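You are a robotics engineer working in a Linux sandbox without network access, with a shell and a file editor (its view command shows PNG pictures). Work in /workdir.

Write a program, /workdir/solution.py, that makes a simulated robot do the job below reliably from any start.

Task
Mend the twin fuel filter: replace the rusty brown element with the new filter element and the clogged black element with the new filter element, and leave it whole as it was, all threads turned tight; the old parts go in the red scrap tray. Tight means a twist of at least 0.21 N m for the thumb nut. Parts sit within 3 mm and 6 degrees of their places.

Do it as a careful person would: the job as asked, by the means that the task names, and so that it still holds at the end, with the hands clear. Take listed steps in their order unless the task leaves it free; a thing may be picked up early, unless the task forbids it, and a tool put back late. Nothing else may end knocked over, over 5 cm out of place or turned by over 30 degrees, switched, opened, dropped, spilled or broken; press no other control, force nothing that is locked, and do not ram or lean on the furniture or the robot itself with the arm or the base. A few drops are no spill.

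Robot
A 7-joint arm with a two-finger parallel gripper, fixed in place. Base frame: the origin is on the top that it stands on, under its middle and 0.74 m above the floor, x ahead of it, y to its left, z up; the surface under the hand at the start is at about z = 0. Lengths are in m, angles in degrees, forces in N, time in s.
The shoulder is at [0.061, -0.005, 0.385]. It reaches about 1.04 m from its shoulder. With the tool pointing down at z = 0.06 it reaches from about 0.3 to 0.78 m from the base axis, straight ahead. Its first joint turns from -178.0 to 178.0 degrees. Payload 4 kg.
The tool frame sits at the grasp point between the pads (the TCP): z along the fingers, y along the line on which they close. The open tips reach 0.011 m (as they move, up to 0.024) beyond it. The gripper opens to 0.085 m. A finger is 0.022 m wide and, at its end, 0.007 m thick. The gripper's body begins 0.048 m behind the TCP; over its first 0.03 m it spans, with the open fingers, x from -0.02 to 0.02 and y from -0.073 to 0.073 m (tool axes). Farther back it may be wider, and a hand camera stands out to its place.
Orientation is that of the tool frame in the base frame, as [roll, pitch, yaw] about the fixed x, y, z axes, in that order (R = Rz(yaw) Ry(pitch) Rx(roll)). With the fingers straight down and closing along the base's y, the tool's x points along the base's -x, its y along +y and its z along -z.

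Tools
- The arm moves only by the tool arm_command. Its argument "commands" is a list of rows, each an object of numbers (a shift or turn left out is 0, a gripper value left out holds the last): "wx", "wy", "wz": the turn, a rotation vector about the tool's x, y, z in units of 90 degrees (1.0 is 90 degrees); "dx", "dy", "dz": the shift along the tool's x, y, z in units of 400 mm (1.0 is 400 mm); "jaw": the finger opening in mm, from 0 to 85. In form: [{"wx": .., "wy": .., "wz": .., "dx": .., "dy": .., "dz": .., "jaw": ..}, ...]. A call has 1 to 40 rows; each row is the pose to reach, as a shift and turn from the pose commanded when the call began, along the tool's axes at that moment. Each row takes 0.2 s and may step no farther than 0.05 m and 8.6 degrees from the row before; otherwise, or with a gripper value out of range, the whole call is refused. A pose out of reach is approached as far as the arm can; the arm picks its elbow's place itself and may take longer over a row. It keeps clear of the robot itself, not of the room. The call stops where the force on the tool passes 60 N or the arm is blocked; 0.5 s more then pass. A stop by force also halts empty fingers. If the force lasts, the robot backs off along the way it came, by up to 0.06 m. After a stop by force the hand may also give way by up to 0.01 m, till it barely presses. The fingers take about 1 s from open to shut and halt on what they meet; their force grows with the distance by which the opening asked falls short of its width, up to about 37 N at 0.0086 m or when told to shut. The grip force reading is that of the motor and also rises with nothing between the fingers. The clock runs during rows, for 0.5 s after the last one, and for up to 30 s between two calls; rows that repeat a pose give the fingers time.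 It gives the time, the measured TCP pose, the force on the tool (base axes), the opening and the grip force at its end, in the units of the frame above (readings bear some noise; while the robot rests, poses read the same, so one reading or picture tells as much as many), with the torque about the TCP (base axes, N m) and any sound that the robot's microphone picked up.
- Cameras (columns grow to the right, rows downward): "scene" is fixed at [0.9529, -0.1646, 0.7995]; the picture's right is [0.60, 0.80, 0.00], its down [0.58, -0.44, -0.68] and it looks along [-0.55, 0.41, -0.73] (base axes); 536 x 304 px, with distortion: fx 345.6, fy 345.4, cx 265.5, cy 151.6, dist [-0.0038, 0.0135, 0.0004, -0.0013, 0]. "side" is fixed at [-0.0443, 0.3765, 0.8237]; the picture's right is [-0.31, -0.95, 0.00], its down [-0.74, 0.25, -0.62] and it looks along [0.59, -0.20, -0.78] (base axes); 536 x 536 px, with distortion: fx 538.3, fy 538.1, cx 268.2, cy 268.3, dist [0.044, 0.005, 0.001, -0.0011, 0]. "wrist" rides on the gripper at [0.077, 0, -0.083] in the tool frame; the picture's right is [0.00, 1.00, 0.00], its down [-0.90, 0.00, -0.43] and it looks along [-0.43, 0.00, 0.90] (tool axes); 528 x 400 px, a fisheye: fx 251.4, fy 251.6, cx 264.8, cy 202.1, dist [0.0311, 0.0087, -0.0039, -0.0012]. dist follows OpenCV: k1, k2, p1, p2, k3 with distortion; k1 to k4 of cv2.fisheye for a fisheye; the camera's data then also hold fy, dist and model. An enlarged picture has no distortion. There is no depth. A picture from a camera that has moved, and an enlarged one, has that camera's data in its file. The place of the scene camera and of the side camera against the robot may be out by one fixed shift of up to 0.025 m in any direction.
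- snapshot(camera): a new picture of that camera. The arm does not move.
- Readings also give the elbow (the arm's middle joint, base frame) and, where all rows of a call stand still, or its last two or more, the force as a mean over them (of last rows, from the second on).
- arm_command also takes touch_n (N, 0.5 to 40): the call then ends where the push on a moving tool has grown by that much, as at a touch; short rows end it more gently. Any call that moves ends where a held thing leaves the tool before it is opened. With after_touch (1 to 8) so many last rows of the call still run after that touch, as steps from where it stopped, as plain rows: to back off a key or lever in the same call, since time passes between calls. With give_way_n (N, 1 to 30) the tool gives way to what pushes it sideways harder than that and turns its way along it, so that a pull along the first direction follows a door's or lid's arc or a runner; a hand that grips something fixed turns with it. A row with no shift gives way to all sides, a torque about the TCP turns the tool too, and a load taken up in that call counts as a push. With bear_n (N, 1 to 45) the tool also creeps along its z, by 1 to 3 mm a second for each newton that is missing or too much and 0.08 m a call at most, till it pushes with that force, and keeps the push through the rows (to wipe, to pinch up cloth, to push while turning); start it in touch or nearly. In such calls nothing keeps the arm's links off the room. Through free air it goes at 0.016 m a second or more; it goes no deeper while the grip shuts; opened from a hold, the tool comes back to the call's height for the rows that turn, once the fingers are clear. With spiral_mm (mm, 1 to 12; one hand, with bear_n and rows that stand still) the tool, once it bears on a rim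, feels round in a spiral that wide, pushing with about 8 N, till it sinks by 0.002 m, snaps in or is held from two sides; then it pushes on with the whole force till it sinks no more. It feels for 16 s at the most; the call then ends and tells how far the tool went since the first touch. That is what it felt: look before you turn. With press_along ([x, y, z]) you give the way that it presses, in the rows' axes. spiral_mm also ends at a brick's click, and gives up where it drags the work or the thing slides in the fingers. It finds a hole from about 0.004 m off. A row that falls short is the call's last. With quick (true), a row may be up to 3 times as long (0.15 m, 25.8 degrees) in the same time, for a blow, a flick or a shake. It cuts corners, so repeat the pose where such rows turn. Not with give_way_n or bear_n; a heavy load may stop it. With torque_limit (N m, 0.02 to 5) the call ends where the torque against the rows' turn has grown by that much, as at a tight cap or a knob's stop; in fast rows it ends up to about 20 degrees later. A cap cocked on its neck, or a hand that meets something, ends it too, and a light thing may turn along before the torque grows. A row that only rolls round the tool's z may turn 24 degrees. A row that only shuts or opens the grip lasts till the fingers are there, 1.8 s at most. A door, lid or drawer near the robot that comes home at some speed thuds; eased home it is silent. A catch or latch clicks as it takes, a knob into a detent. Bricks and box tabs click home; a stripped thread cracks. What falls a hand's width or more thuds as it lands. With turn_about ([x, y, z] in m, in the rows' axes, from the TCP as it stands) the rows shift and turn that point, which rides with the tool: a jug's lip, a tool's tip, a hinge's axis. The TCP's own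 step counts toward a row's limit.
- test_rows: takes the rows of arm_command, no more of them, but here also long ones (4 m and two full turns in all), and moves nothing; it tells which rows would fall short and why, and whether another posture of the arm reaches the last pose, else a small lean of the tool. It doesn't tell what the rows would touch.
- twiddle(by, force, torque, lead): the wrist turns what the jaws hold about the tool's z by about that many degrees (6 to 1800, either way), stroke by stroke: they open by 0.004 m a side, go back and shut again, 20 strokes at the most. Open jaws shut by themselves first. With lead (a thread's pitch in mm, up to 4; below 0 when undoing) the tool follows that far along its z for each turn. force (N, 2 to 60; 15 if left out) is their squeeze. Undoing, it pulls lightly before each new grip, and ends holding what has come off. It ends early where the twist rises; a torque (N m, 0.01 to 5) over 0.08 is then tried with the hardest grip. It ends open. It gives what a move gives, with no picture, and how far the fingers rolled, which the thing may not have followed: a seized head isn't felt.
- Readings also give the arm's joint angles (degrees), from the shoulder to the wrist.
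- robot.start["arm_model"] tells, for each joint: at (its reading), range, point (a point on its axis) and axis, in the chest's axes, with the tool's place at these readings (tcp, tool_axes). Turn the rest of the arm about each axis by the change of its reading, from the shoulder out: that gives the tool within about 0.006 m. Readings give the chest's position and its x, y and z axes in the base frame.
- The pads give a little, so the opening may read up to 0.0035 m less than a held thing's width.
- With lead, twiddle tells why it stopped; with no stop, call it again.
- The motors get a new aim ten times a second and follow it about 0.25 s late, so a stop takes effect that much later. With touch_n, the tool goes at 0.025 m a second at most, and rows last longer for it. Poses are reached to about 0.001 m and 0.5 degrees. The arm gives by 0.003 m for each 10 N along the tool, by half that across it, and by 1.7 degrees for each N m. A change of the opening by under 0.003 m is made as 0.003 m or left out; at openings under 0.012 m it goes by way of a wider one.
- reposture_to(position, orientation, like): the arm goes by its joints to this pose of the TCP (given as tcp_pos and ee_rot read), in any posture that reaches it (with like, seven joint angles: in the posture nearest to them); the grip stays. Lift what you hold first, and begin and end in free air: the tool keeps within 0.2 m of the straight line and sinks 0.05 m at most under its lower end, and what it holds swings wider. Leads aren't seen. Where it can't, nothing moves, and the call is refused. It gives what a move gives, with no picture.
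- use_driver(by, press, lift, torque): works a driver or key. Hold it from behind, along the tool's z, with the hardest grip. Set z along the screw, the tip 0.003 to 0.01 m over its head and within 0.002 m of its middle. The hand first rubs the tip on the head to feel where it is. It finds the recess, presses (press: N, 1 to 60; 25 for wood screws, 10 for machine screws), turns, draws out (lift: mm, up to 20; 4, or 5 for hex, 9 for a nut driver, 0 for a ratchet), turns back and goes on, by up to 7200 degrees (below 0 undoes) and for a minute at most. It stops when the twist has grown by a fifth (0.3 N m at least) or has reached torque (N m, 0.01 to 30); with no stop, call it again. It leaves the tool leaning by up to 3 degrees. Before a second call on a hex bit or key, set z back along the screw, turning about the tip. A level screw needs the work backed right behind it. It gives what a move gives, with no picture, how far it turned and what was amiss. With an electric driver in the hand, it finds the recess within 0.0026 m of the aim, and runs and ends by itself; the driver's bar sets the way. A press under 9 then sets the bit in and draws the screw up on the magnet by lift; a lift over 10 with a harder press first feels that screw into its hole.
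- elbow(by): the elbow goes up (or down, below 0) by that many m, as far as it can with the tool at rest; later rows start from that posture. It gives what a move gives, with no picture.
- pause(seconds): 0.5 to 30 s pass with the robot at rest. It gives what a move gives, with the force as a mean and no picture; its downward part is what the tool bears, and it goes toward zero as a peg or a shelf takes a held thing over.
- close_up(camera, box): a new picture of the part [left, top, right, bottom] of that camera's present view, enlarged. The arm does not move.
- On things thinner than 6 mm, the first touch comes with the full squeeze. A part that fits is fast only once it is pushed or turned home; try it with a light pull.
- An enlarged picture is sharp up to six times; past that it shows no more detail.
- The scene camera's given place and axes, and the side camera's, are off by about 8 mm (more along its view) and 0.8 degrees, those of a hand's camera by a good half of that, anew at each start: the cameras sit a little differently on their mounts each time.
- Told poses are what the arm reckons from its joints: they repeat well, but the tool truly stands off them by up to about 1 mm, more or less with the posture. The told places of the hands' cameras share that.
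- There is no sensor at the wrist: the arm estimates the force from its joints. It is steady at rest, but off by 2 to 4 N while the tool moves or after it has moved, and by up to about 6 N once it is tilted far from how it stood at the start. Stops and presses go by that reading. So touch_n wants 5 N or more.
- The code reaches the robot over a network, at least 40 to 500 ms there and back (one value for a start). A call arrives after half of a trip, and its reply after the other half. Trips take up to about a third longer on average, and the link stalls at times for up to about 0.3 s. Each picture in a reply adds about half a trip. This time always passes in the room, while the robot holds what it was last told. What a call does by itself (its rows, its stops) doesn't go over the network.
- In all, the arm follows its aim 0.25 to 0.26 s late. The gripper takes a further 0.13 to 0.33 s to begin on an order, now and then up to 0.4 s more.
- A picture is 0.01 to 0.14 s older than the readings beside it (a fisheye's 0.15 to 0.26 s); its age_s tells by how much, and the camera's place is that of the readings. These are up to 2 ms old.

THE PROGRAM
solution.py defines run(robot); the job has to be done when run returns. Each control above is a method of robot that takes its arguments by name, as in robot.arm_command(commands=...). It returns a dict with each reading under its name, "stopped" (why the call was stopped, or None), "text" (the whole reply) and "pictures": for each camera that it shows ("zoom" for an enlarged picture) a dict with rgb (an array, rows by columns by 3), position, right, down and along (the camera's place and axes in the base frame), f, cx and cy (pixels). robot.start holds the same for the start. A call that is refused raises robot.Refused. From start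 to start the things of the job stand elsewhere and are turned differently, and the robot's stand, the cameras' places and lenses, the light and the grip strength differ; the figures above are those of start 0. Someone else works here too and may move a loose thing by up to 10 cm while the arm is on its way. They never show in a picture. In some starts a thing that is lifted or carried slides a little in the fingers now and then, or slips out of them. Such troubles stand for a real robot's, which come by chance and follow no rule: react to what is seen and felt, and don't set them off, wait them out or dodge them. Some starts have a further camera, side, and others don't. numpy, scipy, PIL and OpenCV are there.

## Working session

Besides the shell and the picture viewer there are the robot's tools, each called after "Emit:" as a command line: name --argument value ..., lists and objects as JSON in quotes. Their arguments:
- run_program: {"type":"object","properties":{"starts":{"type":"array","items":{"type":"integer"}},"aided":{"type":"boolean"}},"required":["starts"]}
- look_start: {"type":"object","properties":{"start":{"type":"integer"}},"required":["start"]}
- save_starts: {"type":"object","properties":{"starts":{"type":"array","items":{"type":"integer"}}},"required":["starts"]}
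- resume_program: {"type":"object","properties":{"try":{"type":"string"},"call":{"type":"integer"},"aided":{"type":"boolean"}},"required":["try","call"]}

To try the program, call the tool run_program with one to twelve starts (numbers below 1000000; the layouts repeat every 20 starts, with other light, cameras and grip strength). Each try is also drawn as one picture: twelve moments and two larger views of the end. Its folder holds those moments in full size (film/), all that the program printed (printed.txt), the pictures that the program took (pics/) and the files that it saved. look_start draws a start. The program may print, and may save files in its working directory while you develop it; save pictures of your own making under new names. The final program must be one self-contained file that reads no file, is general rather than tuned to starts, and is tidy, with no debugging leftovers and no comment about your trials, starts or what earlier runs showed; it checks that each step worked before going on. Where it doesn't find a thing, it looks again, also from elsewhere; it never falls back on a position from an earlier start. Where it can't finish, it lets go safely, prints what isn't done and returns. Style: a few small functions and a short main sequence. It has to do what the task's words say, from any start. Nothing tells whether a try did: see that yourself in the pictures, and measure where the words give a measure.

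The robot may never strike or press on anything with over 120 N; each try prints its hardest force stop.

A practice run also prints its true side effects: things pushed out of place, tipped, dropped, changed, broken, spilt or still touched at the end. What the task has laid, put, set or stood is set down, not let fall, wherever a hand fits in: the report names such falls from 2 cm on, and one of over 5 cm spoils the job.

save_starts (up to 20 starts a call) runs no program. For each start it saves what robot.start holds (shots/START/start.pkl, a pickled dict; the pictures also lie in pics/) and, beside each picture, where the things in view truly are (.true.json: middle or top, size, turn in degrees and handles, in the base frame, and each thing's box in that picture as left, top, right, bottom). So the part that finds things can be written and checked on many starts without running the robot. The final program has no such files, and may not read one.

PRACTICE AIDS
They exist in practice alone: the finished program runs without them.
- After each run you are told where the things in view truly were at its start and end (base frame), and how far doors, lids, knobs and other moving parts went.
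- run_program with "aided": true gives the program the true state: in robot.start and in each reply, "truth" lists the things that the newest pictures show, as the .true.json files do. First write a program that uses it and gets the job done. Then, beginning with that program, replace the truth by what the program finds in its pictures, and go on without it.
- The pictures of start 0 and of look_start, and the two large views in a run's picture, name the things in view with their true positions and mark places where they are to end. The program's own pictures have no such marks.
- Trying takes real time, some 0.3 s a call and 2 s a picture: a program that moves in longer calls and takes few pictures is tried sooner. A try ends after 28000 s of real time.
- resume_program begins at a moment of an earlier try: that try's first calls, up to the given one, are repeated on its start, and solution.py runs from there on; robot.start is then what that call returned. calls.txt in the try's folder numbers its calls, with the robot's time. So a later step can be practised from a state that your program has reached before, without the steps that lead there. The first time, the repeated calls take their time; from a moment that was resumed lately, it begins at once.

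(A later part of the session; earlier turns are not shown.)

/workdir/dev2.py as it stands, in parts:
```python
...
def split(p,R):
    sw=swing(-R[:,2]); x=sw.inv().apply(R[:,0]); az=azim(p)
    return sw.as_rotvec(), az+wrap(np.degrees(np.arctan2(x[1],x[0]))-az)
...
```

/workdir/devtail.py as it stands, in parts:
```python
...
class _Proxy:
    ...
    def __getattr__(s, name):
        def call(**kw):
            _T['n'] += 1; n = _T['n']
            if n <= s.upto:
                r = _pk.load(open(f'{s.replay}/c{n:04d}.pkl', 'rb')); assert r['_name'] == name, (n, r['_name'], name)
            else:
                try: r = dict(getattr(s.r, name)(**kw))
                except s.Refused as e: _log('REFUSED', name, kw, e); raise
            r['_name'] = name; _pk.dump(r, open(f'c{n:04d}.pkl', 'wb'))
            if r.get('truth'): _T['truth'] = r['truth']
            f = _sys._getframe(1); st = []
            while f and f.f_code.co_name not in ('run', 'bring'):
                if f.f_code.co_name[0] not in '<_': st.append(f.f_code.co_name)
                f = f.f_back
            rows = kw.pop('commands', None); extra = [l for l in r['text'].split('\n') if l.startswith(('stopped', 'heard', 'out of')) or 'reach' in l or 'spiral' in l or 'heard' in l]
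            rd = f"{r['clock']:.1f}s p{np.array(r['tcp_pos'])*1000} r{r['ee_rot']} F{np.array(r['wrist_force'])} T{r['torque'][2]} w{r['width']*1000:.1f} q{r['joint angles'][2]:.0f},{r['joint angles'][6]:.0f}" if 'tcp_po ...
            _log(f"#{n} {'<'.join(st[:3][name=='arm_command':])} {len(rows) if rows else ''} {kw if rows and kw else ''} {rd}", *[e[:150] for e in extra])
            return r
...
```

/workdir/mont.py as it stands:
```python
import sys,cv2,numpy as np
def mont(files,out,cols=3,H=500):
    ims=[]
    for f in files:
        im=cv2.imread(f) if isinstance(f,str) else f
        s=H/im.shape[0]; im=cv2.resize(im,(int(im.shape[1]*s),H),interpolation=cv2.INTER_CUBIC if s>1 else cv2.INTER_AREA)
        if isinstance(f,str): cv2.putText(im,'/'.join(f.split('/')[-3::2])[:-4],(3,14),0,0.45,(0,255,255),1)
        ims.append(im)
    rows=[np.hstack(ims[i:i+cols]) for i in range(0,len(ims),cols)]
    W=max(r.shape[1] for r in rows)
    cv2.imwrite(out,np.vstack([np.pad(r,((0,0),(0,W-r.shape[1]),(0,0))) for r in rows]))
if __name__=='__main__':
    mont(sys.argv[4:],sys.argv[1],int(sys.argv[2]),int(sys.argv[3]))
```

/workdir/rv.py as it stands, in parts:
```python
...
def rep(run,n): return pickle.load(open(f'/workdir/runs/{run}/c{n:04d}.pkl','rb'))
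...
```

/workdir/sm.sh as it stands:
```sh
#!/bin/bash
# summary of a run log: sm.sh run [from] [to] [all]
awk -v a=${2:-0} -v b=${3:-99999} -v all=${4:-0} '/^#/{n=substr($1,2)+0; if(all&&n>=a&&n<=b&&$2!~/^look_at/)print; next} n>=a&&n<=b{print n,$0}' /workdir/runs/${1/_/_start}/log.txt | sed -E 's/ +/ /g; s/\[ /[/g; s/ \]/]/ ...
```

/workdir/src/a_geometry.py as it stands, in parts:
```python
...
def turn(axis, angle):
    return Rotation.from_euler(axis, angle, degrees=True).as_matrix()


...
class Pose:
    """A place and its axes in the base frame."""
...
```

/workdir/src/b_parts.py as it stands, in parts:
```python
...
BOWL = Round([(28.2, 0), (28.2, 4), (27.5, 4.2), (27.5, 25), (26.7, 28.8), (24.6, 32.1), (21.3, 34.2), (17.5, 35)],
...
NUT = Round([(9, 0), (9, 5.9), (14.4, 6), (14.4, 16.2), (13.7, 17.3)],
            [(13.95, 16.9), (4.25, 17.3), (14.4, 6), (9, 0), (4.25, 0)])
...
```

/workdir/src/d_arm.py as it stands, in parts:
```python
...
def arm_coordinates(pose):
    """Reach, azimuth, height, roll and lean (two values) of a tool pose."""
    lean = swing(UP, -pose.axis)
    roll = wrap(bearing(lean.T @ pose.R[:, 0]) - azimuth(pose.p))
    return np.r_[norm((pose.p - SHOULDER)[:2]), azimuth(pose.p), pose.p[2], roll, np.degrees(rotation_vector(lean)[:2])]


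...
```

```bash
cd /workdir && cat > rec.sh <<'E'
#!/bin/bash
# recovery story of a run
/workdir/sm.sh $1 ${2:-0} ${3:-99999} | grep -v "cands\|File\|~\|\^\|follow_f\|find_f" | awk '{ if($2=="=="||$2=="!!"){printf "\n%s",$0} else if($3~/^(NUT|BAR|BOWL|NEW|OLD)$/){ e=$0; sub(/.*ERR \[/,"",e); split(e,a,/[] ]/); d=sqrt(a[1]^2+a[2]^2+a[3]^2); t=$8; sub(/\..*/,"",t); printf " | %s %s %s %s%s",$1,substr($2,1,1),substr($4,2),t,(d>6?"X":"") } }' | sed 's/== search [a-z ]*/S /' | tr '\n' '~' | sed -E 's/~([0-9]+ S )/ \1/g' | tr '~' '\n' | cut -c1-${4:-400}; echo
E
chmod +x rec.sh; ./rec.sh 013_25 50; ./rec.sh 013_21 50; ./rec.sh 013_22 50
```

```text
62 !! Slip DEV DROP 64 S | 69 s .53 t0 | 70 s .40 t90 | 71 s .34 t82X | 74 s .55 t0 | 75 s .49 t88 | 76 s .39 t90X | 79 s .54 t0 | 80 s .38 t96X | 81 s .47 t91 | 84 s .39 t90X | 85 s .34 t93X | 86 s .35 t83X | 89 s .52 t88 | 91 l .54 t90
91 == turn_over first thumb nut | 94 g .48 t90 | 99 H .51 t89 | 105 l .54 t90
105 == turn_over first thumb nut | 108 g .48 t90 | 113 H .56 t0 | 119 l .56 t0
119 == take_off second thumb nut | 121 l .52 t0 | 124 g .51 t0
172 !! Slip a part slipped from the fingers | 176 l .40 t79X
176 == turn_over second thumb nut | 179 g .31 t90X
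179 !! Slip the second thumb nut is not between the fingers | 183 l .29 t20X 183 S | 188 s .58 t0 | 189 s .40 t6X | 190 s .29 t180X | 193 s .60 t0 | 194 s .40 t90 | 195 s .30 t90X | 198 s .60 t0 | 199 s .25 t20X | 200 s .31 t90X | 203 s .60 t0 | 204 s .41 t90X | 205 s .33 t91X | 208 s .58 t0 | 209 s .37 t0X | 210 s .29 t0X | 213 s .58 t0 | 214 s .44 t90X | 215 s .36 t85X | 218 s .31 t20X | 219 s .
452 == turn_over second thumb nut | 455 g .50 t90
455 !! Slip the second thumb nut is not between the fingers | 459 l .49 t90
459 == turn_over second thumb nut
459 !! Astray the hand has no room at the second thumb nut
459 == take_off clamp bar | 461 l .51 t0 | 464 g .48 t0 | 469 H .57 t0 | 475 l .60 t0
475 == take_off first bowl | 477 l .48 t0 | 480 g .49 t0 | 485 H .51 t0 | 491 l .60 t0
491 == take_off second bowl | 493 l .51 t0 | 496 g .50 t0
501 !! Slip DEV DROP 503 S | 508 s .31 t20X | 509 s .32 t20X | 510 s .31 t97X | 513 s .37 t15X | 514 s .41 t90X | 515 s .47 t86X | 518 s .35 t0X | 519 s .42 t3X | 520 s .29 t20X | 523 s .49 t85X | 524 s .33 t20X | 525 s .38 t0X | 528 s .33 t0X | 529 s .27 t20X | 530 s .46 t84X | 533 s .43 t4X | 534 s .41 t0X | 535 s .48 t80X | 538 s .46 t94X | 539 s .44 t85X | 540 s .43 t94X | 543 s .48 t86X | 544
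551 == turn_over second bowl | 555 g .41 t85X
555 !! Slip the second bowl is not between the fingers | 559 l .41 t81X
559 == turn_over second bowl
559 !! Astray the hand has no room at the second bowl
559 == scrap first old element | 563 l .58 t0 | 566 g .58 t0
569 !! Slip a part slipped from the fingers | 573 l .60 t0 | 576 g .56 t0
580 !! Slip a part slipped from the fingers 582 S | 587 s .60 t0 | 589 l .61 t0 | 592 g .61 t0
592 !! Slip the first old element is not between the fingers | 596 l .60 t0 | 599 g .55 t0
604 !! Slip DEV DROP 606 S | 611 s .49 t91 | 612 s .40 t92X | 613 s .26 t90X | 616 s .46 t91 | 617 s .23 t180X | 618 s .21 t80X | 621 s .47 t91 | 622 s .26 t180X | 623 s .49 t89X | 626 s .28 t173X | 627 s .17 t180X | 628 s .40 t90 | 631 s .33 t98X | 632 s .24 t87X | 633 s .36 t87X | 636 s .33 t97X | 637 s .17 t90X | 638 s .40 t97X | 641 s .40 t90X | 642 s .40 t90X | 643 s .43 t92 | 646 s .39 t90X 
668 == turn_over first old element | 671 g .45 t90
671 !! Slip the first old element is not between the fingers | 675 l .45 t90
675 == turn_over first old element | 678 g .54 t90 | 683 H .60 t90
687 !! Astray the hand has no room at the first old element | 689 H .58 t90 | 695 l .55 t90
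695 == turn_over first old element | 698 g .58 t90
702 !! Slip a part slipped from the fingers 704 S | 709 s .25 t0X | 710 s .19 t0X | 711 s .17 t90X | 714 s .35 t180X | 715 s .22 t180X | 716 s .21 t180X | 719 s .23 t0X | 720 s .36 t91X | 721 s .39 t91X | 724 s .31 t175X | 725 s .38 t81X | 726 s .34 t98X | 729 s .20 t20X | 730 s .33 t92X | 731 s .37 t92X | 734 s .26 t177X | 735 s .35 t178X | 736 s .40 t99X | 739 s .36 t85X | 740 s .33 t180X | 741 
834 !! Astray the hand has no room at the first old element


62 !! Slip DEV DROP 64 S | 69 s .54 t0 | 70 s .30 t90X | 71 s .24 t90X | 74 s .55 t0 | 75 s .46 t85X | 76 s .46 t92X | 79 s .38 t180X | 80 s .33 t86X | 81 s .32 t20X | 84 s .57 t0 | 85 s .42 t87X | 86 s .42 t86X | 89 s .34 t20X | 90 s .38 t92X | 91 s .38 t90X | 94 s .46 t85X | 95 s .47 t85X | 96 s .47 t88X | 99 s .42 t83X | 100 s .39 t84X | 101 s .36 t78X | 104 s .34 t90X | 105 s .37 t90X | 106 s 
145 == take_off second thumb nut | 147 l .52 t0 | 150 g .50 t0 | 185 H .47 t0 | 191 l .58 t0
191 == take_off clamp bar | 193 l .54 t0 | 196 g .48 t0 | 201 H .60 t0 | 207 l .63 t0
207 == take_off first bowl | 209 l .49 t0 | 212 g .47 t0
217 !! Slip DEV DROP 219 S | 224 s .56 t0 | 226 l .54 t0 | 229 g .56 t0 | 234 H .49 t0 | 240 l .60 t0
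240 == take_off second bowl | 242 l .53 t0 | 245 g .48 t0
250 !! Slip DEV DROP 252 S | 257 s .60 t180 | 259 l .60 t180
259 == turn_over second bowl | 262 g .54 t180
265 !! Astray the hand has no room at the second bowl | 267 H .52 t179 | 273 l .57 t180
273 == turn_over second bowl


62 !! Slip DEV DROP | 66 l .53 t0 | 69 g .54 t0 | 82 H .48 t0 | 88 l .55 t0
88 == take_off second thumb nut | 90 l .52 t0 | 93 g .49 t0 | 128 H .48 t0 | 134 l .60 t0
134 == take_off clamp bar | 136 l .54 t0 | 139 g .45 t0 | 144 H .58 t0 | 150 l .63 t0
150 == take_off first bowl | 152 l .50 t0 | 155 g .47 t0
160 !! Slip DEV DROP 162 S | 167 s .54 t0 | 169 l .51 t0 | 172 g .51 t0 | 177 H .51 t0 | 183 l .60 t0
183 == take_off second bowl | 185 l .52 t0 | 188 g .48 t0
193 !! Slip DEV DROP 195 S | 200 s .38 t0X | 201 s .62 t168 | 203 l .59 t153
203 == turn_over second bowl | 206 g .35 t153
206 !! Slip the second bowl is not between the fingers | 210 l .57 t166
210 == turn_over second bowl | 213 g .47 t166
216 !! Astray the hand has no room at the second bowl | 218 H .59 t179 | 224 l .57 t180
224 == turn_over second bowl
```

```bash
cd /workdir && python rv.py my/a1.png 5 300 013_25:75,176,455,515,523,535,544,555,611,623,641 013_21:75,76,95,96; ./sm.sh 013_25 440 462 | grep -v cands | cut -c1-130 | tail -9;  ./sm.sh 013_25 588 593 1| cut -c1-170;  ./sm.sh 013_25 668 703 1| cut -c1-170
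```

```text
452 locate NUT 0.50 [585.5 -208.1 28.3] t90.0 y15.0 d[-0.4 -0. 0.7] ERR [0.5 -1.1 1.3] T t90 y-167.0
452 == turn_over second thumb nut
455 grasp NUT 0.50 [585.6 -207.8 27.9] t90.0 y15.0 d[0.1 0.3 -0.4] ERR [0.6 -0.8 0.9] T t90 y-167.0
455 !! Slip the second thumb nut is not between the fingers
459 locate NUT 0.49 [585.8 -208. 27.9] t90.0 y15.0 d[0.3 0.1 -0.4] ERR [0.8 -1. 0.9] T t90 y-167.0
459 == turn_over second thumb nut
459 !! Astray the hand has no room at the second thumb nut
459 == take_off clamp bar
461 locate BAR 0.51 [478.9 -120.8 155.1] t0.0 y-45.8 d[-5.3 2.9 0.1] ERR [-0.1 -0.8 0.1] T t0 y-46.0
#588 send<go 10 1207.3s p[600.4 -170.4 300.3] r[-180.0,0.0,-56.2] F[0.9 0.5 0.6] T0.19 w74.4 q115,-175 out of reach,approached as far as the arm can: row 2 (row 2: joint 
589 locate OLD 0.61 [778.3 -67.5 30.] t0.0 y179.8 d[0.1 0. -0.1] ERR [1.3 0.5 0.] T t0 y-83.0
#590 send<go 10 1209.1s p[600.4 -170.4 300.3] r[-180.0,0.0,-56.2] F[0.9 0.5 0.6] T0.2 w74.4 q115,-175 out of reach,approached as far as the arm can: row 2 (row 2: joint 6
#591 send<go 7 {'touch_n': 8} 1210.0s p[601.5 -169.5 298.9] r[-180.0,0.0,-56.2] F[1.7 0.1 0.1] T0.09 w74.4 q115,-175 out of reach,approached as far as the arm can: row 1 
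592 grasp OLD 0.61 [778.6 -67.4 29.8] t0.0 y179.6 d[0.3 0. -0.3] ERR [1.6 0.6 -0.2] T t0 y-83.0
592 !! Slip the first old element is not between the fingers
#593 send<grip 1 1211.5s p[601.5 -169.5 298.9] r[-180.0,0.0,-56.2] F[1.8 0.1 0.1] T0.09 w74.4 q115,-175
668 locate OLD 0.44 [653.8 -67. 36.4] t90.6 y32.3 d[-2.6 1.8 -3.1] ERR [-1.2 1. -3.6] T t90 y-137.0
668 == turn_over first old element
#669 send<go 4 1369.0s p[650.8 -61.3 190.1] r[-179.9,0.2,-42.7] F[1.9 1.4 1.5] T0.22 w74.0 q109,-175 out of reach,approached as far as the arm can: row 3 (row 3: joint 7 
#670 send<go 4 {'touch_n': 8} 1371.3s p[651.5 -60.9 153.9] r[-179.9,0.1,-43.2] F[1.8 -0.6 1.7] T0.08 w74.0 q96,-175 out of reach,approached as far as the arm can: row 2 (
671 grasp OLD 0.45 [655.3 -68.5 40.3] t90.6 y33.1 d[1.5 -1.6 3.9] ERR [0.3 -0.5 0.3] T t90 y-137.0
671 !! Slip the first old element is not between the fingers
#672 send<grip 1 1372.8s p[651.5 -61.1 153.7] r[-179.9,0.1,-43.2] F[1.9 -0.6 1.7] T0.09 w74.0 q96,-175
#673 send<go 2 1373.9s p[651.4 -59.6 183.7] r[-179.9,0.1,-43.2] F[1.3 0. -0.2] T0.12 w74.0 q99,-176 out of reach,approached as far as the arm can: row 2 (row 2: joint 7 a
#674 send<go 2 1374.7s p[650.5 -59.7 170.6] r[-179.9,0.1,-43.2] F[1.9 -0.8 0.6] T0.22 w74.0 q99,-175 out of reach,approached as far as the arm can: row 1 (row 1: joint 7 
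675 locate OLD 0.45 [655.1 -68.4 39.7] t90.6 y33.1 d[1.3 -1.4 3.3] ERR [0.1 -0.4 -0.3] T t90 y-137.0
675 == turn_over first old element
#676 send<go 32 1376.5s p[650.1 -57.5 205.1] r[179.8,-0.4,-42.4] F[1.4 0.2 -0.4] T0.21 w74.0 q111,-175 out of reach,approached as far as the arm can: row 2 (row 2: joint 
#677 send<go 25 {'touch_n': 8} 1383.3s p[654.7 -67.9 47.7] r[179.9,-0.3,133.5] F[1.7 -0.1 1.5] T0.09 w74.0 q87,2
678 grasp OLD 0.54 [655.7 -68.7 40.1] t90.6 y33.1 d[0.6 -0.3 0.5] ERR [0.7 -0.7 0.1] T t90 y-137.0
#679 send<go 1 {'touch_n': 8} 1385.1s p[656. -68.3 49.3] r[179.9,-0.2,133.3] F[1. 0.5 0.9] T0.21 w74.0 q87,2
#680 send<grip 1 1387.1s p[655.9 -68.5 49.4] r[-179.8,0.0,133.2] F[0.8 1.7 0.8] T0.12 w55.5 q87,1
#681 send<go 4 1388.5s p[655. -68.2 109.1] r[-179.9,0.1,133.2] F[1.8 -0.5 -1.] T0.08 w55.5 q90,1
#682 send<go 40 1397.4s p[278.8 -145.4 96.5] r[-179.9,-0.6,-91.8] F[0.3 1.1 -1.3] T0.3 w55.5 q102,-144
683 H:lower OLD 0.60 [278.6 -146.7 87.4] t90.0 y178.9 d[-0.2 -1.2 0.2] ERR [-0.4 -0.7 0.4] T t90 y-2.0
#684 send<go 1 1399.0s p[279.5 -144. 96.1] r[-179.9,-0.5,-91.7] F[0.3 0.8 -1.4] T0.28 w55.5 q102,-145
#685 send<go 2 {'touch_n': 6} 1401.7s p[279.9 -144. 54.9] r[-179.8,-0.6,-91.7] F[1.5 0.5 0.] T0.12 w55.5 q92,-146 stopped in row 2: the force on the tool changed by as mu
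#686 send<go 1 {'touch_n': 9} 1402.8s p[280. -143.9 54.9] r[-179.8,-0.5,-91.7] F[1.3 0.8 0.5] T0.09 w55.5 q92,-146 stopped in row 1: the force on the tool changed by as m
#687 send<go 1 1403.6s p[278.1 -144.9 96.6] r[-179.9,-0.5,-91.7] F[0.1 1. -1.7] T0.07 w55.5 q99,-145
687 !! Astray the hand has no room at the first old element
#688 send<go 19 1408.4s p[348.1 -329.1 97.2] r[179.8,-0.6,-17.1] F[0.6 -1.1 0.1] T0.37 w55.5 q77,-84
689 H:lower OLD 0.58 [349.4 -329.5 87.5] t90.0 y-106.5 d[0.1 0.1 -0.6] ERR [0.4 -0.5 -0.5] T t89 y73.0
#690 send<go 1 1409.9s p[349.5 -328.6 97.4] r[-179.7,-0.5,-16.6] F[0.8 -0.9 -0.2] T0.24 w55.5 q76,-84
#691 send<go 2 {'touch_n': 6} 1413.3s p[349. -328.6 37.5] r[-179.7,-0.5,-16.7] F[-0.6 0.8 1.3] T0.23 w55.5 q71,-82 stopped in row 2: the force on the tool changed by as m
#692 send<grip 1 1414.6s p[349. -328.6 37.4] r[-179.7,-0.5,-16.6] F[0. 0.5 0.8] T0.23 w74.4 q71,-82
#693 send<go 2 1415.6s p[348.8 -328.9 98.3] r[-179.8,-0.6,-16.6] F[1.7 1.2 -1.] T0.2 w74.4 q76,-84
#694 send<go 1 1416.5s p[349.5 -329.1 95.7] r[179.7,0.0,-16.6] F[1.6 1. 1.] T0.23 w74.4 q76,-85
695 locate OLD 0.55 [351.1 -326.5 27.5] t90.1 y-179.8 d[0.8 2.4 -0.3] ERR [0.1 -0.5 -0.5] T t90 y73.0
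695 == turn_over first old element
#696 send<go 1 1418.1s p[351.5 -326.2 95.7] r[-179.8,-0.1,-16.6] F[1.3 0.4 0.1] T0.15 w74.4 q76,-85
#697 send<go 2 {'touch_n': 8} 1421.1s p[350.5 -326.2 36.1] r[-179.8,0.0,-16.6] F[0.2 0.9 1.1] T0.13 w74.4 q70,-83
698 grasp OLD 0.58 [351.2 -326.2 27.9] t90.1 y163.2 d[0.1 0.3 0.4] ERR [0.2 -0.2 -0.1] T t90 y73.0
#699 send<go 1 {'touch_n': 8} 1422.9s p[352.1 -326.2 36.4] r[179.7,-0.1,-16.6] F[0.7 0.4 0.6] T0.15 w74.4 q70,-83
#700 send<grip 1 1424.9s p[351.7 -326.1 36.4] r[179.8,0.0,-16.6] F[0.9 1. 0.9] T0.22 w55.5 q70,-83
#701 send<go 4 1426.3s p[351.5 -326. 96.8] r[179.8,0.0,-16.5] F[0.7 0. -1.6] T0.12 w55.5 q76,-85
#702 send<go 19 1428.1s p[350.6 -319.7 274.4] r[179.7,-0.1,-19.0] F[1.1 0.6 0.] T0.21 w14.8 q92,-97 stopped in row 5: the held thing left the tool; the commanded pose is 
702 !! Slip a part slipped from the fingers
#703 send<grip 1 1430.2s p[350.6 -319.6 274.3] r[179.7,-0.1,-19.0] F[1.3 0.6 0.1] T0.21 w74.0 q92,-97 heard: thud
```

View /workdir/my/a1.png

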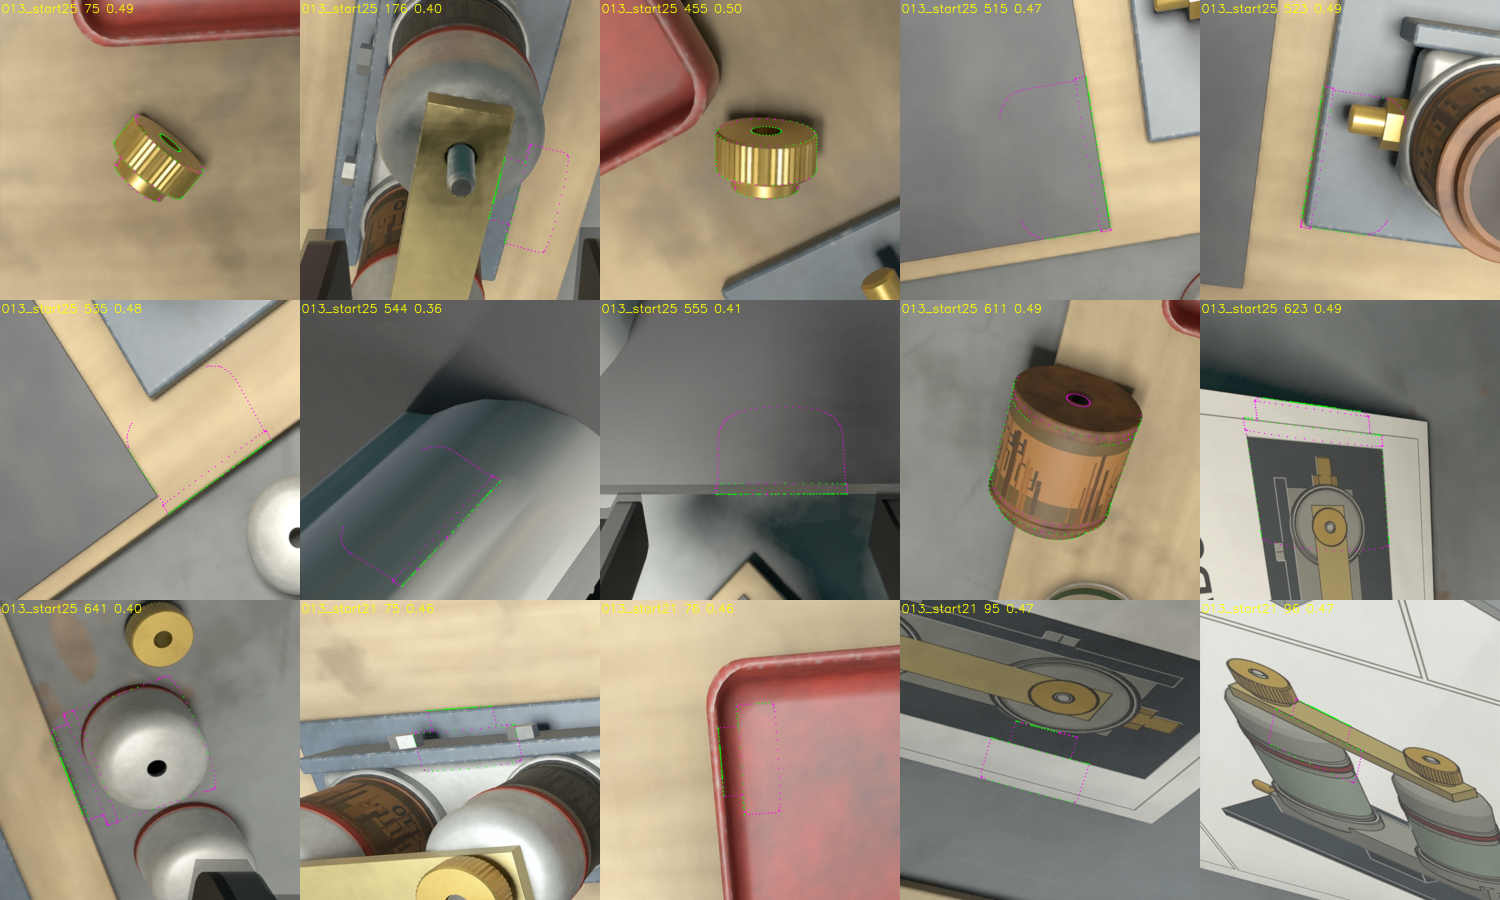

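```bash
cd /workdir && python - <<'E'
from rv import *
np.set_printoptions(precision=0)
run='013_start25'; last=None
for n in list(range(100,125))+list(range(125,600)):
    r=rep(run,n)
    if 'joint angles' not in r: continue
    q=np.array(r['joint angles']); P=Pose(np.array(r['tcp_pos']),turn('xyz',r['ee_rot'])); c=arm_coordinates(P)
    if n in(106,107,112,117,118,120) or 450<n<458 or (n>185 and n%29<2): print(n,q,np.array(r['elbow'])*1000,'reach %.2f az %.0f z %.2f roll %.0f'%tuple(c[:4]),'SHORT' if 'out of reach' in r['text'] else '')
print(rep(run,0)['arm_model'])
E
```

```text
106 [-39.  68. -28.  68.  37.  82.   6.] [ 359. -251.  543.] reach 0.47 az -35 z 0.08 roll 36 
107 [-41.  71. -26.  74.  39.  73.   3.] [ 356. -264.  526.] reach 0.45 az -37 z 0.03 roll 38 
112 [-82.  74.  -6. 129.  67. -61.  27.] [ 107. -401.  503.] reach 0.43 az -39 z 0.06 roll 40 
117 [-89.  76.  -1. 129.  76. -62.  28.] [  60. -408.  489.] reach 0.39 az -44 z 0.05 roll 45 
118 [ -14.   51.   36.  109.  131.  -37. -136.] [377. -87. 647.] reach 0.44 az -38 z 0.08 roll 0 
120 [  16.   44.   60.   94.  139.  -66. -160.] [345.  74. 686.] reach 0.48 az -19 z 0.25 roll -15 
261 [ -19.   69.   81.   25.  108. -105.  -99.] [ 429. -140.  532.] reach 0.68 az -31 z 0.30 roll 67 
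291 [107.  60. 124. 128. 134. -94. -44.] [-32. 356. 589.] reach 0.26 az 47 z 0.30 roll 56 
319 [  11.   66.   67.   25.  120. -102. -122.] [442.  63. 549.] reach 0.69 az -0 z 0.30 roll 46 
320 [  11.   66.   67.   25.  120. -102. -122.] [443.  63. 549.] reach 0.69 az -0 z 0.30 roll 46 
406 [ -8.  59.  88.  81. 121. -94. -71.] [417. -65. 597.] reach 0.52 az -46 z 0.30 roll 66 
436 [ 20.  39. 105. 124. 141. -72. -62.] [315.  80. 710.] reach 0.29 az -48 z 0.30 roll 63 
451 [   7.   81.  116.   80.   95. -117. -175.] [475.  35. 446.] reach 0.54 az -26 z 0.28 roll -45 SHORT
453 [   7.   81.  116.   80.   95. -117. -175.] [475.  36. 447.] reach 0.54 az -26 z 0.28 roll -45 SHORT
454 [   7.   85.  117.   82.   92. -118. -176.] [478.  39. 418.] reach 0.54 az -26 z 0.25 roll -46 SHORT
456 [   7.   85.  117.   82.   92. -118. -176.] [478.  39. 418.] reach 0.54 az -26 z 0.25 roll -46 
457 [   7.   79.  116.   79.   96. -118. -175.] [473.  38. 456.] reach 0.54 az -26 z 0.29 roll -45 SHORT
465 [  29.   76.   97.  109.  105.  -92. -145.] [423. 189. 483.] reach 0.44 az -16 z 0.18 roll -30 
494 [  24.   68.   90.   98.  112.  -87. -125.] [424. 148. 535.] reach 0.48 az -19 z 0.20 roll -0 
552 [ 70.  38.  83. 127. 155. -83. -16.] [163. 243. 713.] reach 0.16 az 26 z 0.28 roll 106 
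580 [  19.   62.   84.   75.  119.  -92. -138.] [418. 109. 579.] reach 0.56 az -15 z 0.27 roll 2 
581 [  19.   62.   84.   75.  119.  -92. -138.] [417. 109. 579.] reach 0.56 az -15 z 0.27 roll 2 
{'at': [124.38, -43.19, 84.04, 94.3, 42.89, 90.9, 138.19], 'range': [[-175.0, 175.0], [-126.0, 126.0], [-175.0, 175.0], [2.0, 145.0], [-175.0, 175.0], [-117.0, 117.0], [-175.0, 175.0]], 'point': [[0.06, 0.0, -0.1283], [0.0644, 0.003, 0.0], [0.151, -0.1122, 0.1534], [0.2291, -0.2276, 0.3112], [0.3817, -0.0856, 0.3189], [0.4607, -0.0151, 0.3206], [0.4606, -0.0149, 0.1531]], 'axis': [[0.0, 0.0, 1.0], [-0.8254, -0.5646, 0.0], [-0.3864, 0.5648, -0.7291], [-0.4951, 0.5399, 0.6807], [-0.747, -0.6646, -0.0162], [-0.6647, 0.7471, 0.0002], [-0.0002, -0.0004, 1.0]], 'slides': [False, False, False, False, False, False, False], 'tcp': [0.4606, -0.0148, 0.0111], 'tool_axes': [[-1.0, 0.0026, -0.0002], [0.0026, 1.0, 0.0004], [0.0002, 0.0004, -1.0]]}
```

```bash
cd /workdir && cat build.sh && wc -l src/*.py && cat src/a_geometry.py src/b_parts.py
```

```text
#!/bin/bash
# build.sh [final] [extra files]
cd /workdir
if [ "$1" = final ]; then cat src/*.py > solution.py; else cat src/*.py devtail.py "$@" > solution.py; fi
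python -c "import solution" && wc -l solution.py
  212 src/a_geometry.py
   61 src/b_parts.py
  194 src/c_vision.py
  148 src/d_arm.py
  257 src/e_bench.py
  326 src/f_job.py
 1198 total
"""Renew both elements of a twin fuel filter.

The filter is taken apart from the top (thumb nuts, clamp bar, bowls, old elements) and built up
again with the new elements. Parts are located by fitting their outlines to pictures of the wrist
camera, whose mounting is first calibrated on the filter itself. Lengths are in m, angles in degrees.
"""
import contextlib
import itertools
from dataclasses import dataclass, replace

import cv2
import numpy as np
from scipy.spatial.transform import Rotation

MM = 0.001
UP = np.array([0.0, 0.0, 1.0])


class Trouble(Exception):
    """A step did not work and cannot be put right."""


class Astray(Trouble):
    """A part is out of sight, or lies where the hand has no room."""


class Slip(Trouble):
    """A part is not, or no longer, between the fingers."""


# ---------------------------------------------------------------- geometry

def norm(v):
    return np.sqrt(np.einsum("...i,...i", v, v))


def unit(v):
    return v / np.maximum(norm(v), 1e-12)[..., None]


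def wrap(angle):
    return (angle + 180) % 360 - 180


def at_height(p, z):
    return np.array([p[0], p[1], z])


def apart(a, b):
    """The level distance between two poses."""
    return norm((a.p - b.p)[:2])


def bearing(v):
    return np.degrees(np.arctan2(v[1], v[0]))


def angle_between(a, b):
    return np.degrees(np.arccos(np.clip(unit(a) @ unit(b), -1, 1)))


def turn(axis, angle):
    return Rotation.from_euler(axis, angle, degrees=True).as_matrix()


def rotation(vector):
    return Rotation.from_rotvec(vector).as_matrix()


def rotation_vector(matrix):
    return Rotation.from_matrix(matrix).as_rotvec()


def swing(a, b):
    """The smallest rotation that takes direction a to direction b."""
    return Rotation.align_vectors([b], [a])[0].as_matrix()


def is_near(a, b, angle):
    """Whether two poses stand over about the same spot and differ by less than that angle."""
    return apart(a, b) < 0.015 and np.degrees(norm(rotation_vector(a.R.T @ b.R))) < angle


def circle(radius, centre, count):
    """Points and tangents of a level circle."""
    a = (np.arange(count) + 0.5) * 2 * np.pi / count
    out = np.c_[np.cos(a), np.sin(a), 0 * a]
    return centre + radius * out, np.cross(UP, out)


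def line(a, b, count):
    """Points and tangents of a straight edge."""
    share = (np.arange(count)[:, None] + 0.5) / count
    return a + share * (b - a), np.tile(unit(b - a), (count, 1))


def joined(curves):
    return tuple(np.concatenate(column) for column in zip(*curves))


class Round:
    """A turned shape about its middle. `profile` runs from foot to top and `rings` are the circles
    that show as edges, both as (radius, height over the foot) in mm."""

    def __init__(self, profile, rings):
        self.height = profile[-1][1] * MM
        self.profile = np.array(profile) * MM - [0, self.height / 2]
        self.radius = self.profile[:, 0].max()
        self.width = 2 * self.radius
        self.rings = joined([circle(r * MM, (h * MM - self.height / 2) * UP, int(24 + r)) for r, h in rings])
        self.bends = [circle(r, h * UP, int(24 + r / MM)) for r, h in self.profile]
        self.corners = joined(self.bends)[0][::3]
        self.walls = joined([line(a, b, int(min(norm(b - a) / MM, 14)))
                             for a, b in zip(self.profile, self.profile[1:]) if b[1] - a[1] > MM])

    def distance(self, points):
        side = norm(points[..., :2]) - np.interp(points[..., 2], self.profile[:, 1], self.profile[:, 0])
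        return np.maximum(side, np.abs(points[..., 2]) - self.height / 2)

    def edges(self, eye):
        """The rings, and the silhouette along walls and round bends as it is seen from `eye`."""
        curves, (on, along) = [self.rings], self.walls
        cosine = (on[:, 0] + along[:, 0] / along[:, 1] * (eye[2] - on[:, 1])) / max(norm(eye[:2]), 1e-6)
        on, along, cosine = (x[np.abs(cosine) < 1] for x in (on, along, cosine))
        for side in (-1, 1):
            a = np.radians(bearing(eye)) + side * np.arccos(cosine)
            out = np.c_[np.cos(a), np.sin(a), 0 * a]
            curves.append((on[:, :1] * out + on[:, 1:] * UP, along[:, :1] * out + along[:, 1:] * UP))
        slopes = np.diff(self.profile, axis=0)
        for (points, tangents), below, above in zip(self.bends[1:], slopes, slopes[1:]):
            sight = np.c_[points[:, 2] - eye[2], ((eye - points) * np.cross(tangents, UP)).sum(axis=1)]
            grazed = (sight @ below) * (sight @ above) < 0
            curves.append((points[grazed], tangents[grazed]))
        return joined(curves)


class Block:
    """A box about its middle, `size` in mm, with upright holes given as (x, radius) in mm."""

    def __init__(self, size, holes=()):
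        self.half = np.array(size) * MM / 2
        self.radius, self.width, self.height = norm(self.half[:2]), 2 * self.half[1], 2 * self.half[2]
        self.corners = np.array(list(itertools.product((-1, 1), repeat=3))) * self.half
        self.holes = holes

    def distance(self, points):
        beyond = np.abs(points) - self.half
        return norm(np.maximum(beyond, 0)) + np.minimum(beyond.max(axis=-1), 0)

    def edges(self, eye):
        level = [(a, b) for a, b in itertools.combinations(self.corners, 2) if a[2] == b[2] and (a != b).sum() == 1]
        curves = [line(a, b, int(np.clip(norm(b - a) / (2.5 * MM), 4, 30))) for a, b in level]
        return joined(curves + [circle(r * MM, np.array([x * MM, 0, self.half[2]]), 24) for x, r in self.holes])


@dataclass(eq=False)
class Pose:
    """A place and its axes in the base frame."""
    p: np.ndarray
    R: np.ndarray

    def point(self, local):
        return self.p + np.asarray(local) @ self.R.T

    def local(self, points):
        return (points - self.p) @ self.R

    def moved(self, shift, turned=np.eye(3), about=None):
        about = self.p if about is None else about
        return replace(self, p=about + shift + turned @ (self.p - about), R=turned @ self.R)

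    def carried(self, start, end):
        """This pose after riding along with something that goes from `start` to `end`."""
        return self.moved(end.p - start.p, end.R @ start.R.T, start.p)

    @property
    def axis(self):
        return self.R[:, 2]

    @property
    def tilt(self):
        return angle_between(self.axis, UP)

    @property
    def yaw(self):
        return bearing(self.R[:, 0])


@dataclass(eq=False)
class Body(Pose):
    """A shape with the pose of its middle."""
    shape: object

    def distance(self, points):
        return self.shape.distance(self.local(points))

    @property
    def corners(self):
        return self.point(self.shape.corners)

    @property
    def foot(self):
        return self.corners[:, 2].min()

    @property
    def top(self):
        return self.corners[:, 2].max()

    @property
    def size(self):
        """The radius of a ball round it."""
        return np.hypot(self.shape.radius, self.shape.height / 2)


# ---------------------------------------------------------------- shapes of the things and of the hand

CAN = [(28, 0), (28, 4), (27.7, 4.2), (27.7, 46), (28, 46.2), (28, 51), (22.8, 51.2), (22.8, 58.3), (21.2, 60)]
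CAN_RINGS = [(5.1, 60), (9, 60), (19.3, 60), (22.8, 58.3), (28, 51), (28, 46.4), (28, 0.6), (5.1, 0)]
OLD_ELEMENT = Round(CAN, CAN_RINGS)
NEW_ELEMENT = Round(CAN, CAN_RINGS + [(27.7, 37.7), (27.7, 11.4)])
BOWL = Round([(28.2, 0), (28.2, 4), (27.5, 4.2), (27.5, 25), (26.7, 28.8), (24.6, 32.1), (21.3, 34.2), (17.5, 35)],
             [(4.65, 35), (28.2, 4), (28.2, 0), (22.8, 0)])
NUT = Round([(9, 0), (9, 5.9), (14.4, 6), (14.4, 16.2), (13.7, 17.3)],
            [(13.95, 16.9), (4.25, 17.3), (14.4, 6), (9, 0), (4.25, 0)])
BAR = Block((123.6, 25.6, 7.6), holes=[(-46, 4.8), (46, 4.8)])
STUD = Round([(4, 0), (4, 88), (4, 111.5), (2.8, 113)], [(2.8, 113)])
SEAT = Round([(31.2, 0), (31.2, 14)], [(24.15, 14), (28.75, 14)])
PLATE, HOUSING, UNIONS = Block((210, 104, 6)), Block((150, 70, 30)), Block((200, 16, 22))
BOARD, MAT, TRAY = Block((760, 270, 12)), Block((235, 150, 2)), Block((185, 119, 28))
STUDS_AT, STUD_TOP = (-0.046, 0.046), 0.177


def placed(frame, shape, x, y, z):
    """A body at (x, y) along a level frame's axes and with its middle at height z."""
    return Body(at_height(frame.point([x, y, 0]), z), frame.R, shape)


def board_bodies(frame):
    """The plate, tray, board and mat as they are laid out round the filter."""
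    return [placed(frame, PLATE, 0, 0, 0.015), placed(frame, TRAY, 0.245, 0.075, 0.026),
            placed(frame, BOARD, 0, 0.04, 0.006), placed(frame, MAT, -0.2525, -0.01, 0.013)]


def head_bodies(plate):
    """The sharp-edged pieces of the filter's head."""
    return [plate, *(placed(plate, shape, x, 0, z) for x in STUDS_AT for shape, z in ((SEAT, 0.057), (STUD, 0.1205)))]


def casting_bodies(plate):
    return [placed(plate, HOUSING, 0, 0.009, 0.035), placed(plate, UNIONS, 0, 0, 0.031)]


def tray_walls(tray):
    long, short = Block((190, 3, 28)), Block((3, 125, 28))
    return [placed(tray, shape, side * x, side * y, tray.p[2])
            for shape, x, y in ((long, 0, 0.061), (short, 0.0935, 0)) for side in (-1, 1)]


def tip_reach(width):
    """How far the finger tips stand beyond the TCP at this opening."""
    return np.sqrt(0.05715 ** 2 - (width / 2 - 0.0052) ** 2) - 0.0321


def hand_bodies(tool, width):
    """Boxes round the camera, wrist, palm, pads and links."""
    gap, tip = width / 2 / MM, tip_reach(width) / MM
    boxes = [(30, 112, -40, 40, -135, -75), (-42, 42, -45, 45, -250, -78), (-20, 20, -64, 64, -78, -48)]
    for side in (-1, 1):
        boxes += [(-11, 11, side * gap, side * (gap + 7), tip - 38, tip),
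                  (-9, 9, side * (gap + 7), side * (gap + 16), tip - 45, tip - 5),
                  (-20, 20, side * (gap + 2), side * (gap + 31), -50, tip - 38)]
    limits = np.reshape(boxes, (-1, 3, 2))
    return [Body(tool.point(box.mean(axis=1) * MM), tool.R, Block(np.ptp(box, axis=1))) for box in limits]
```

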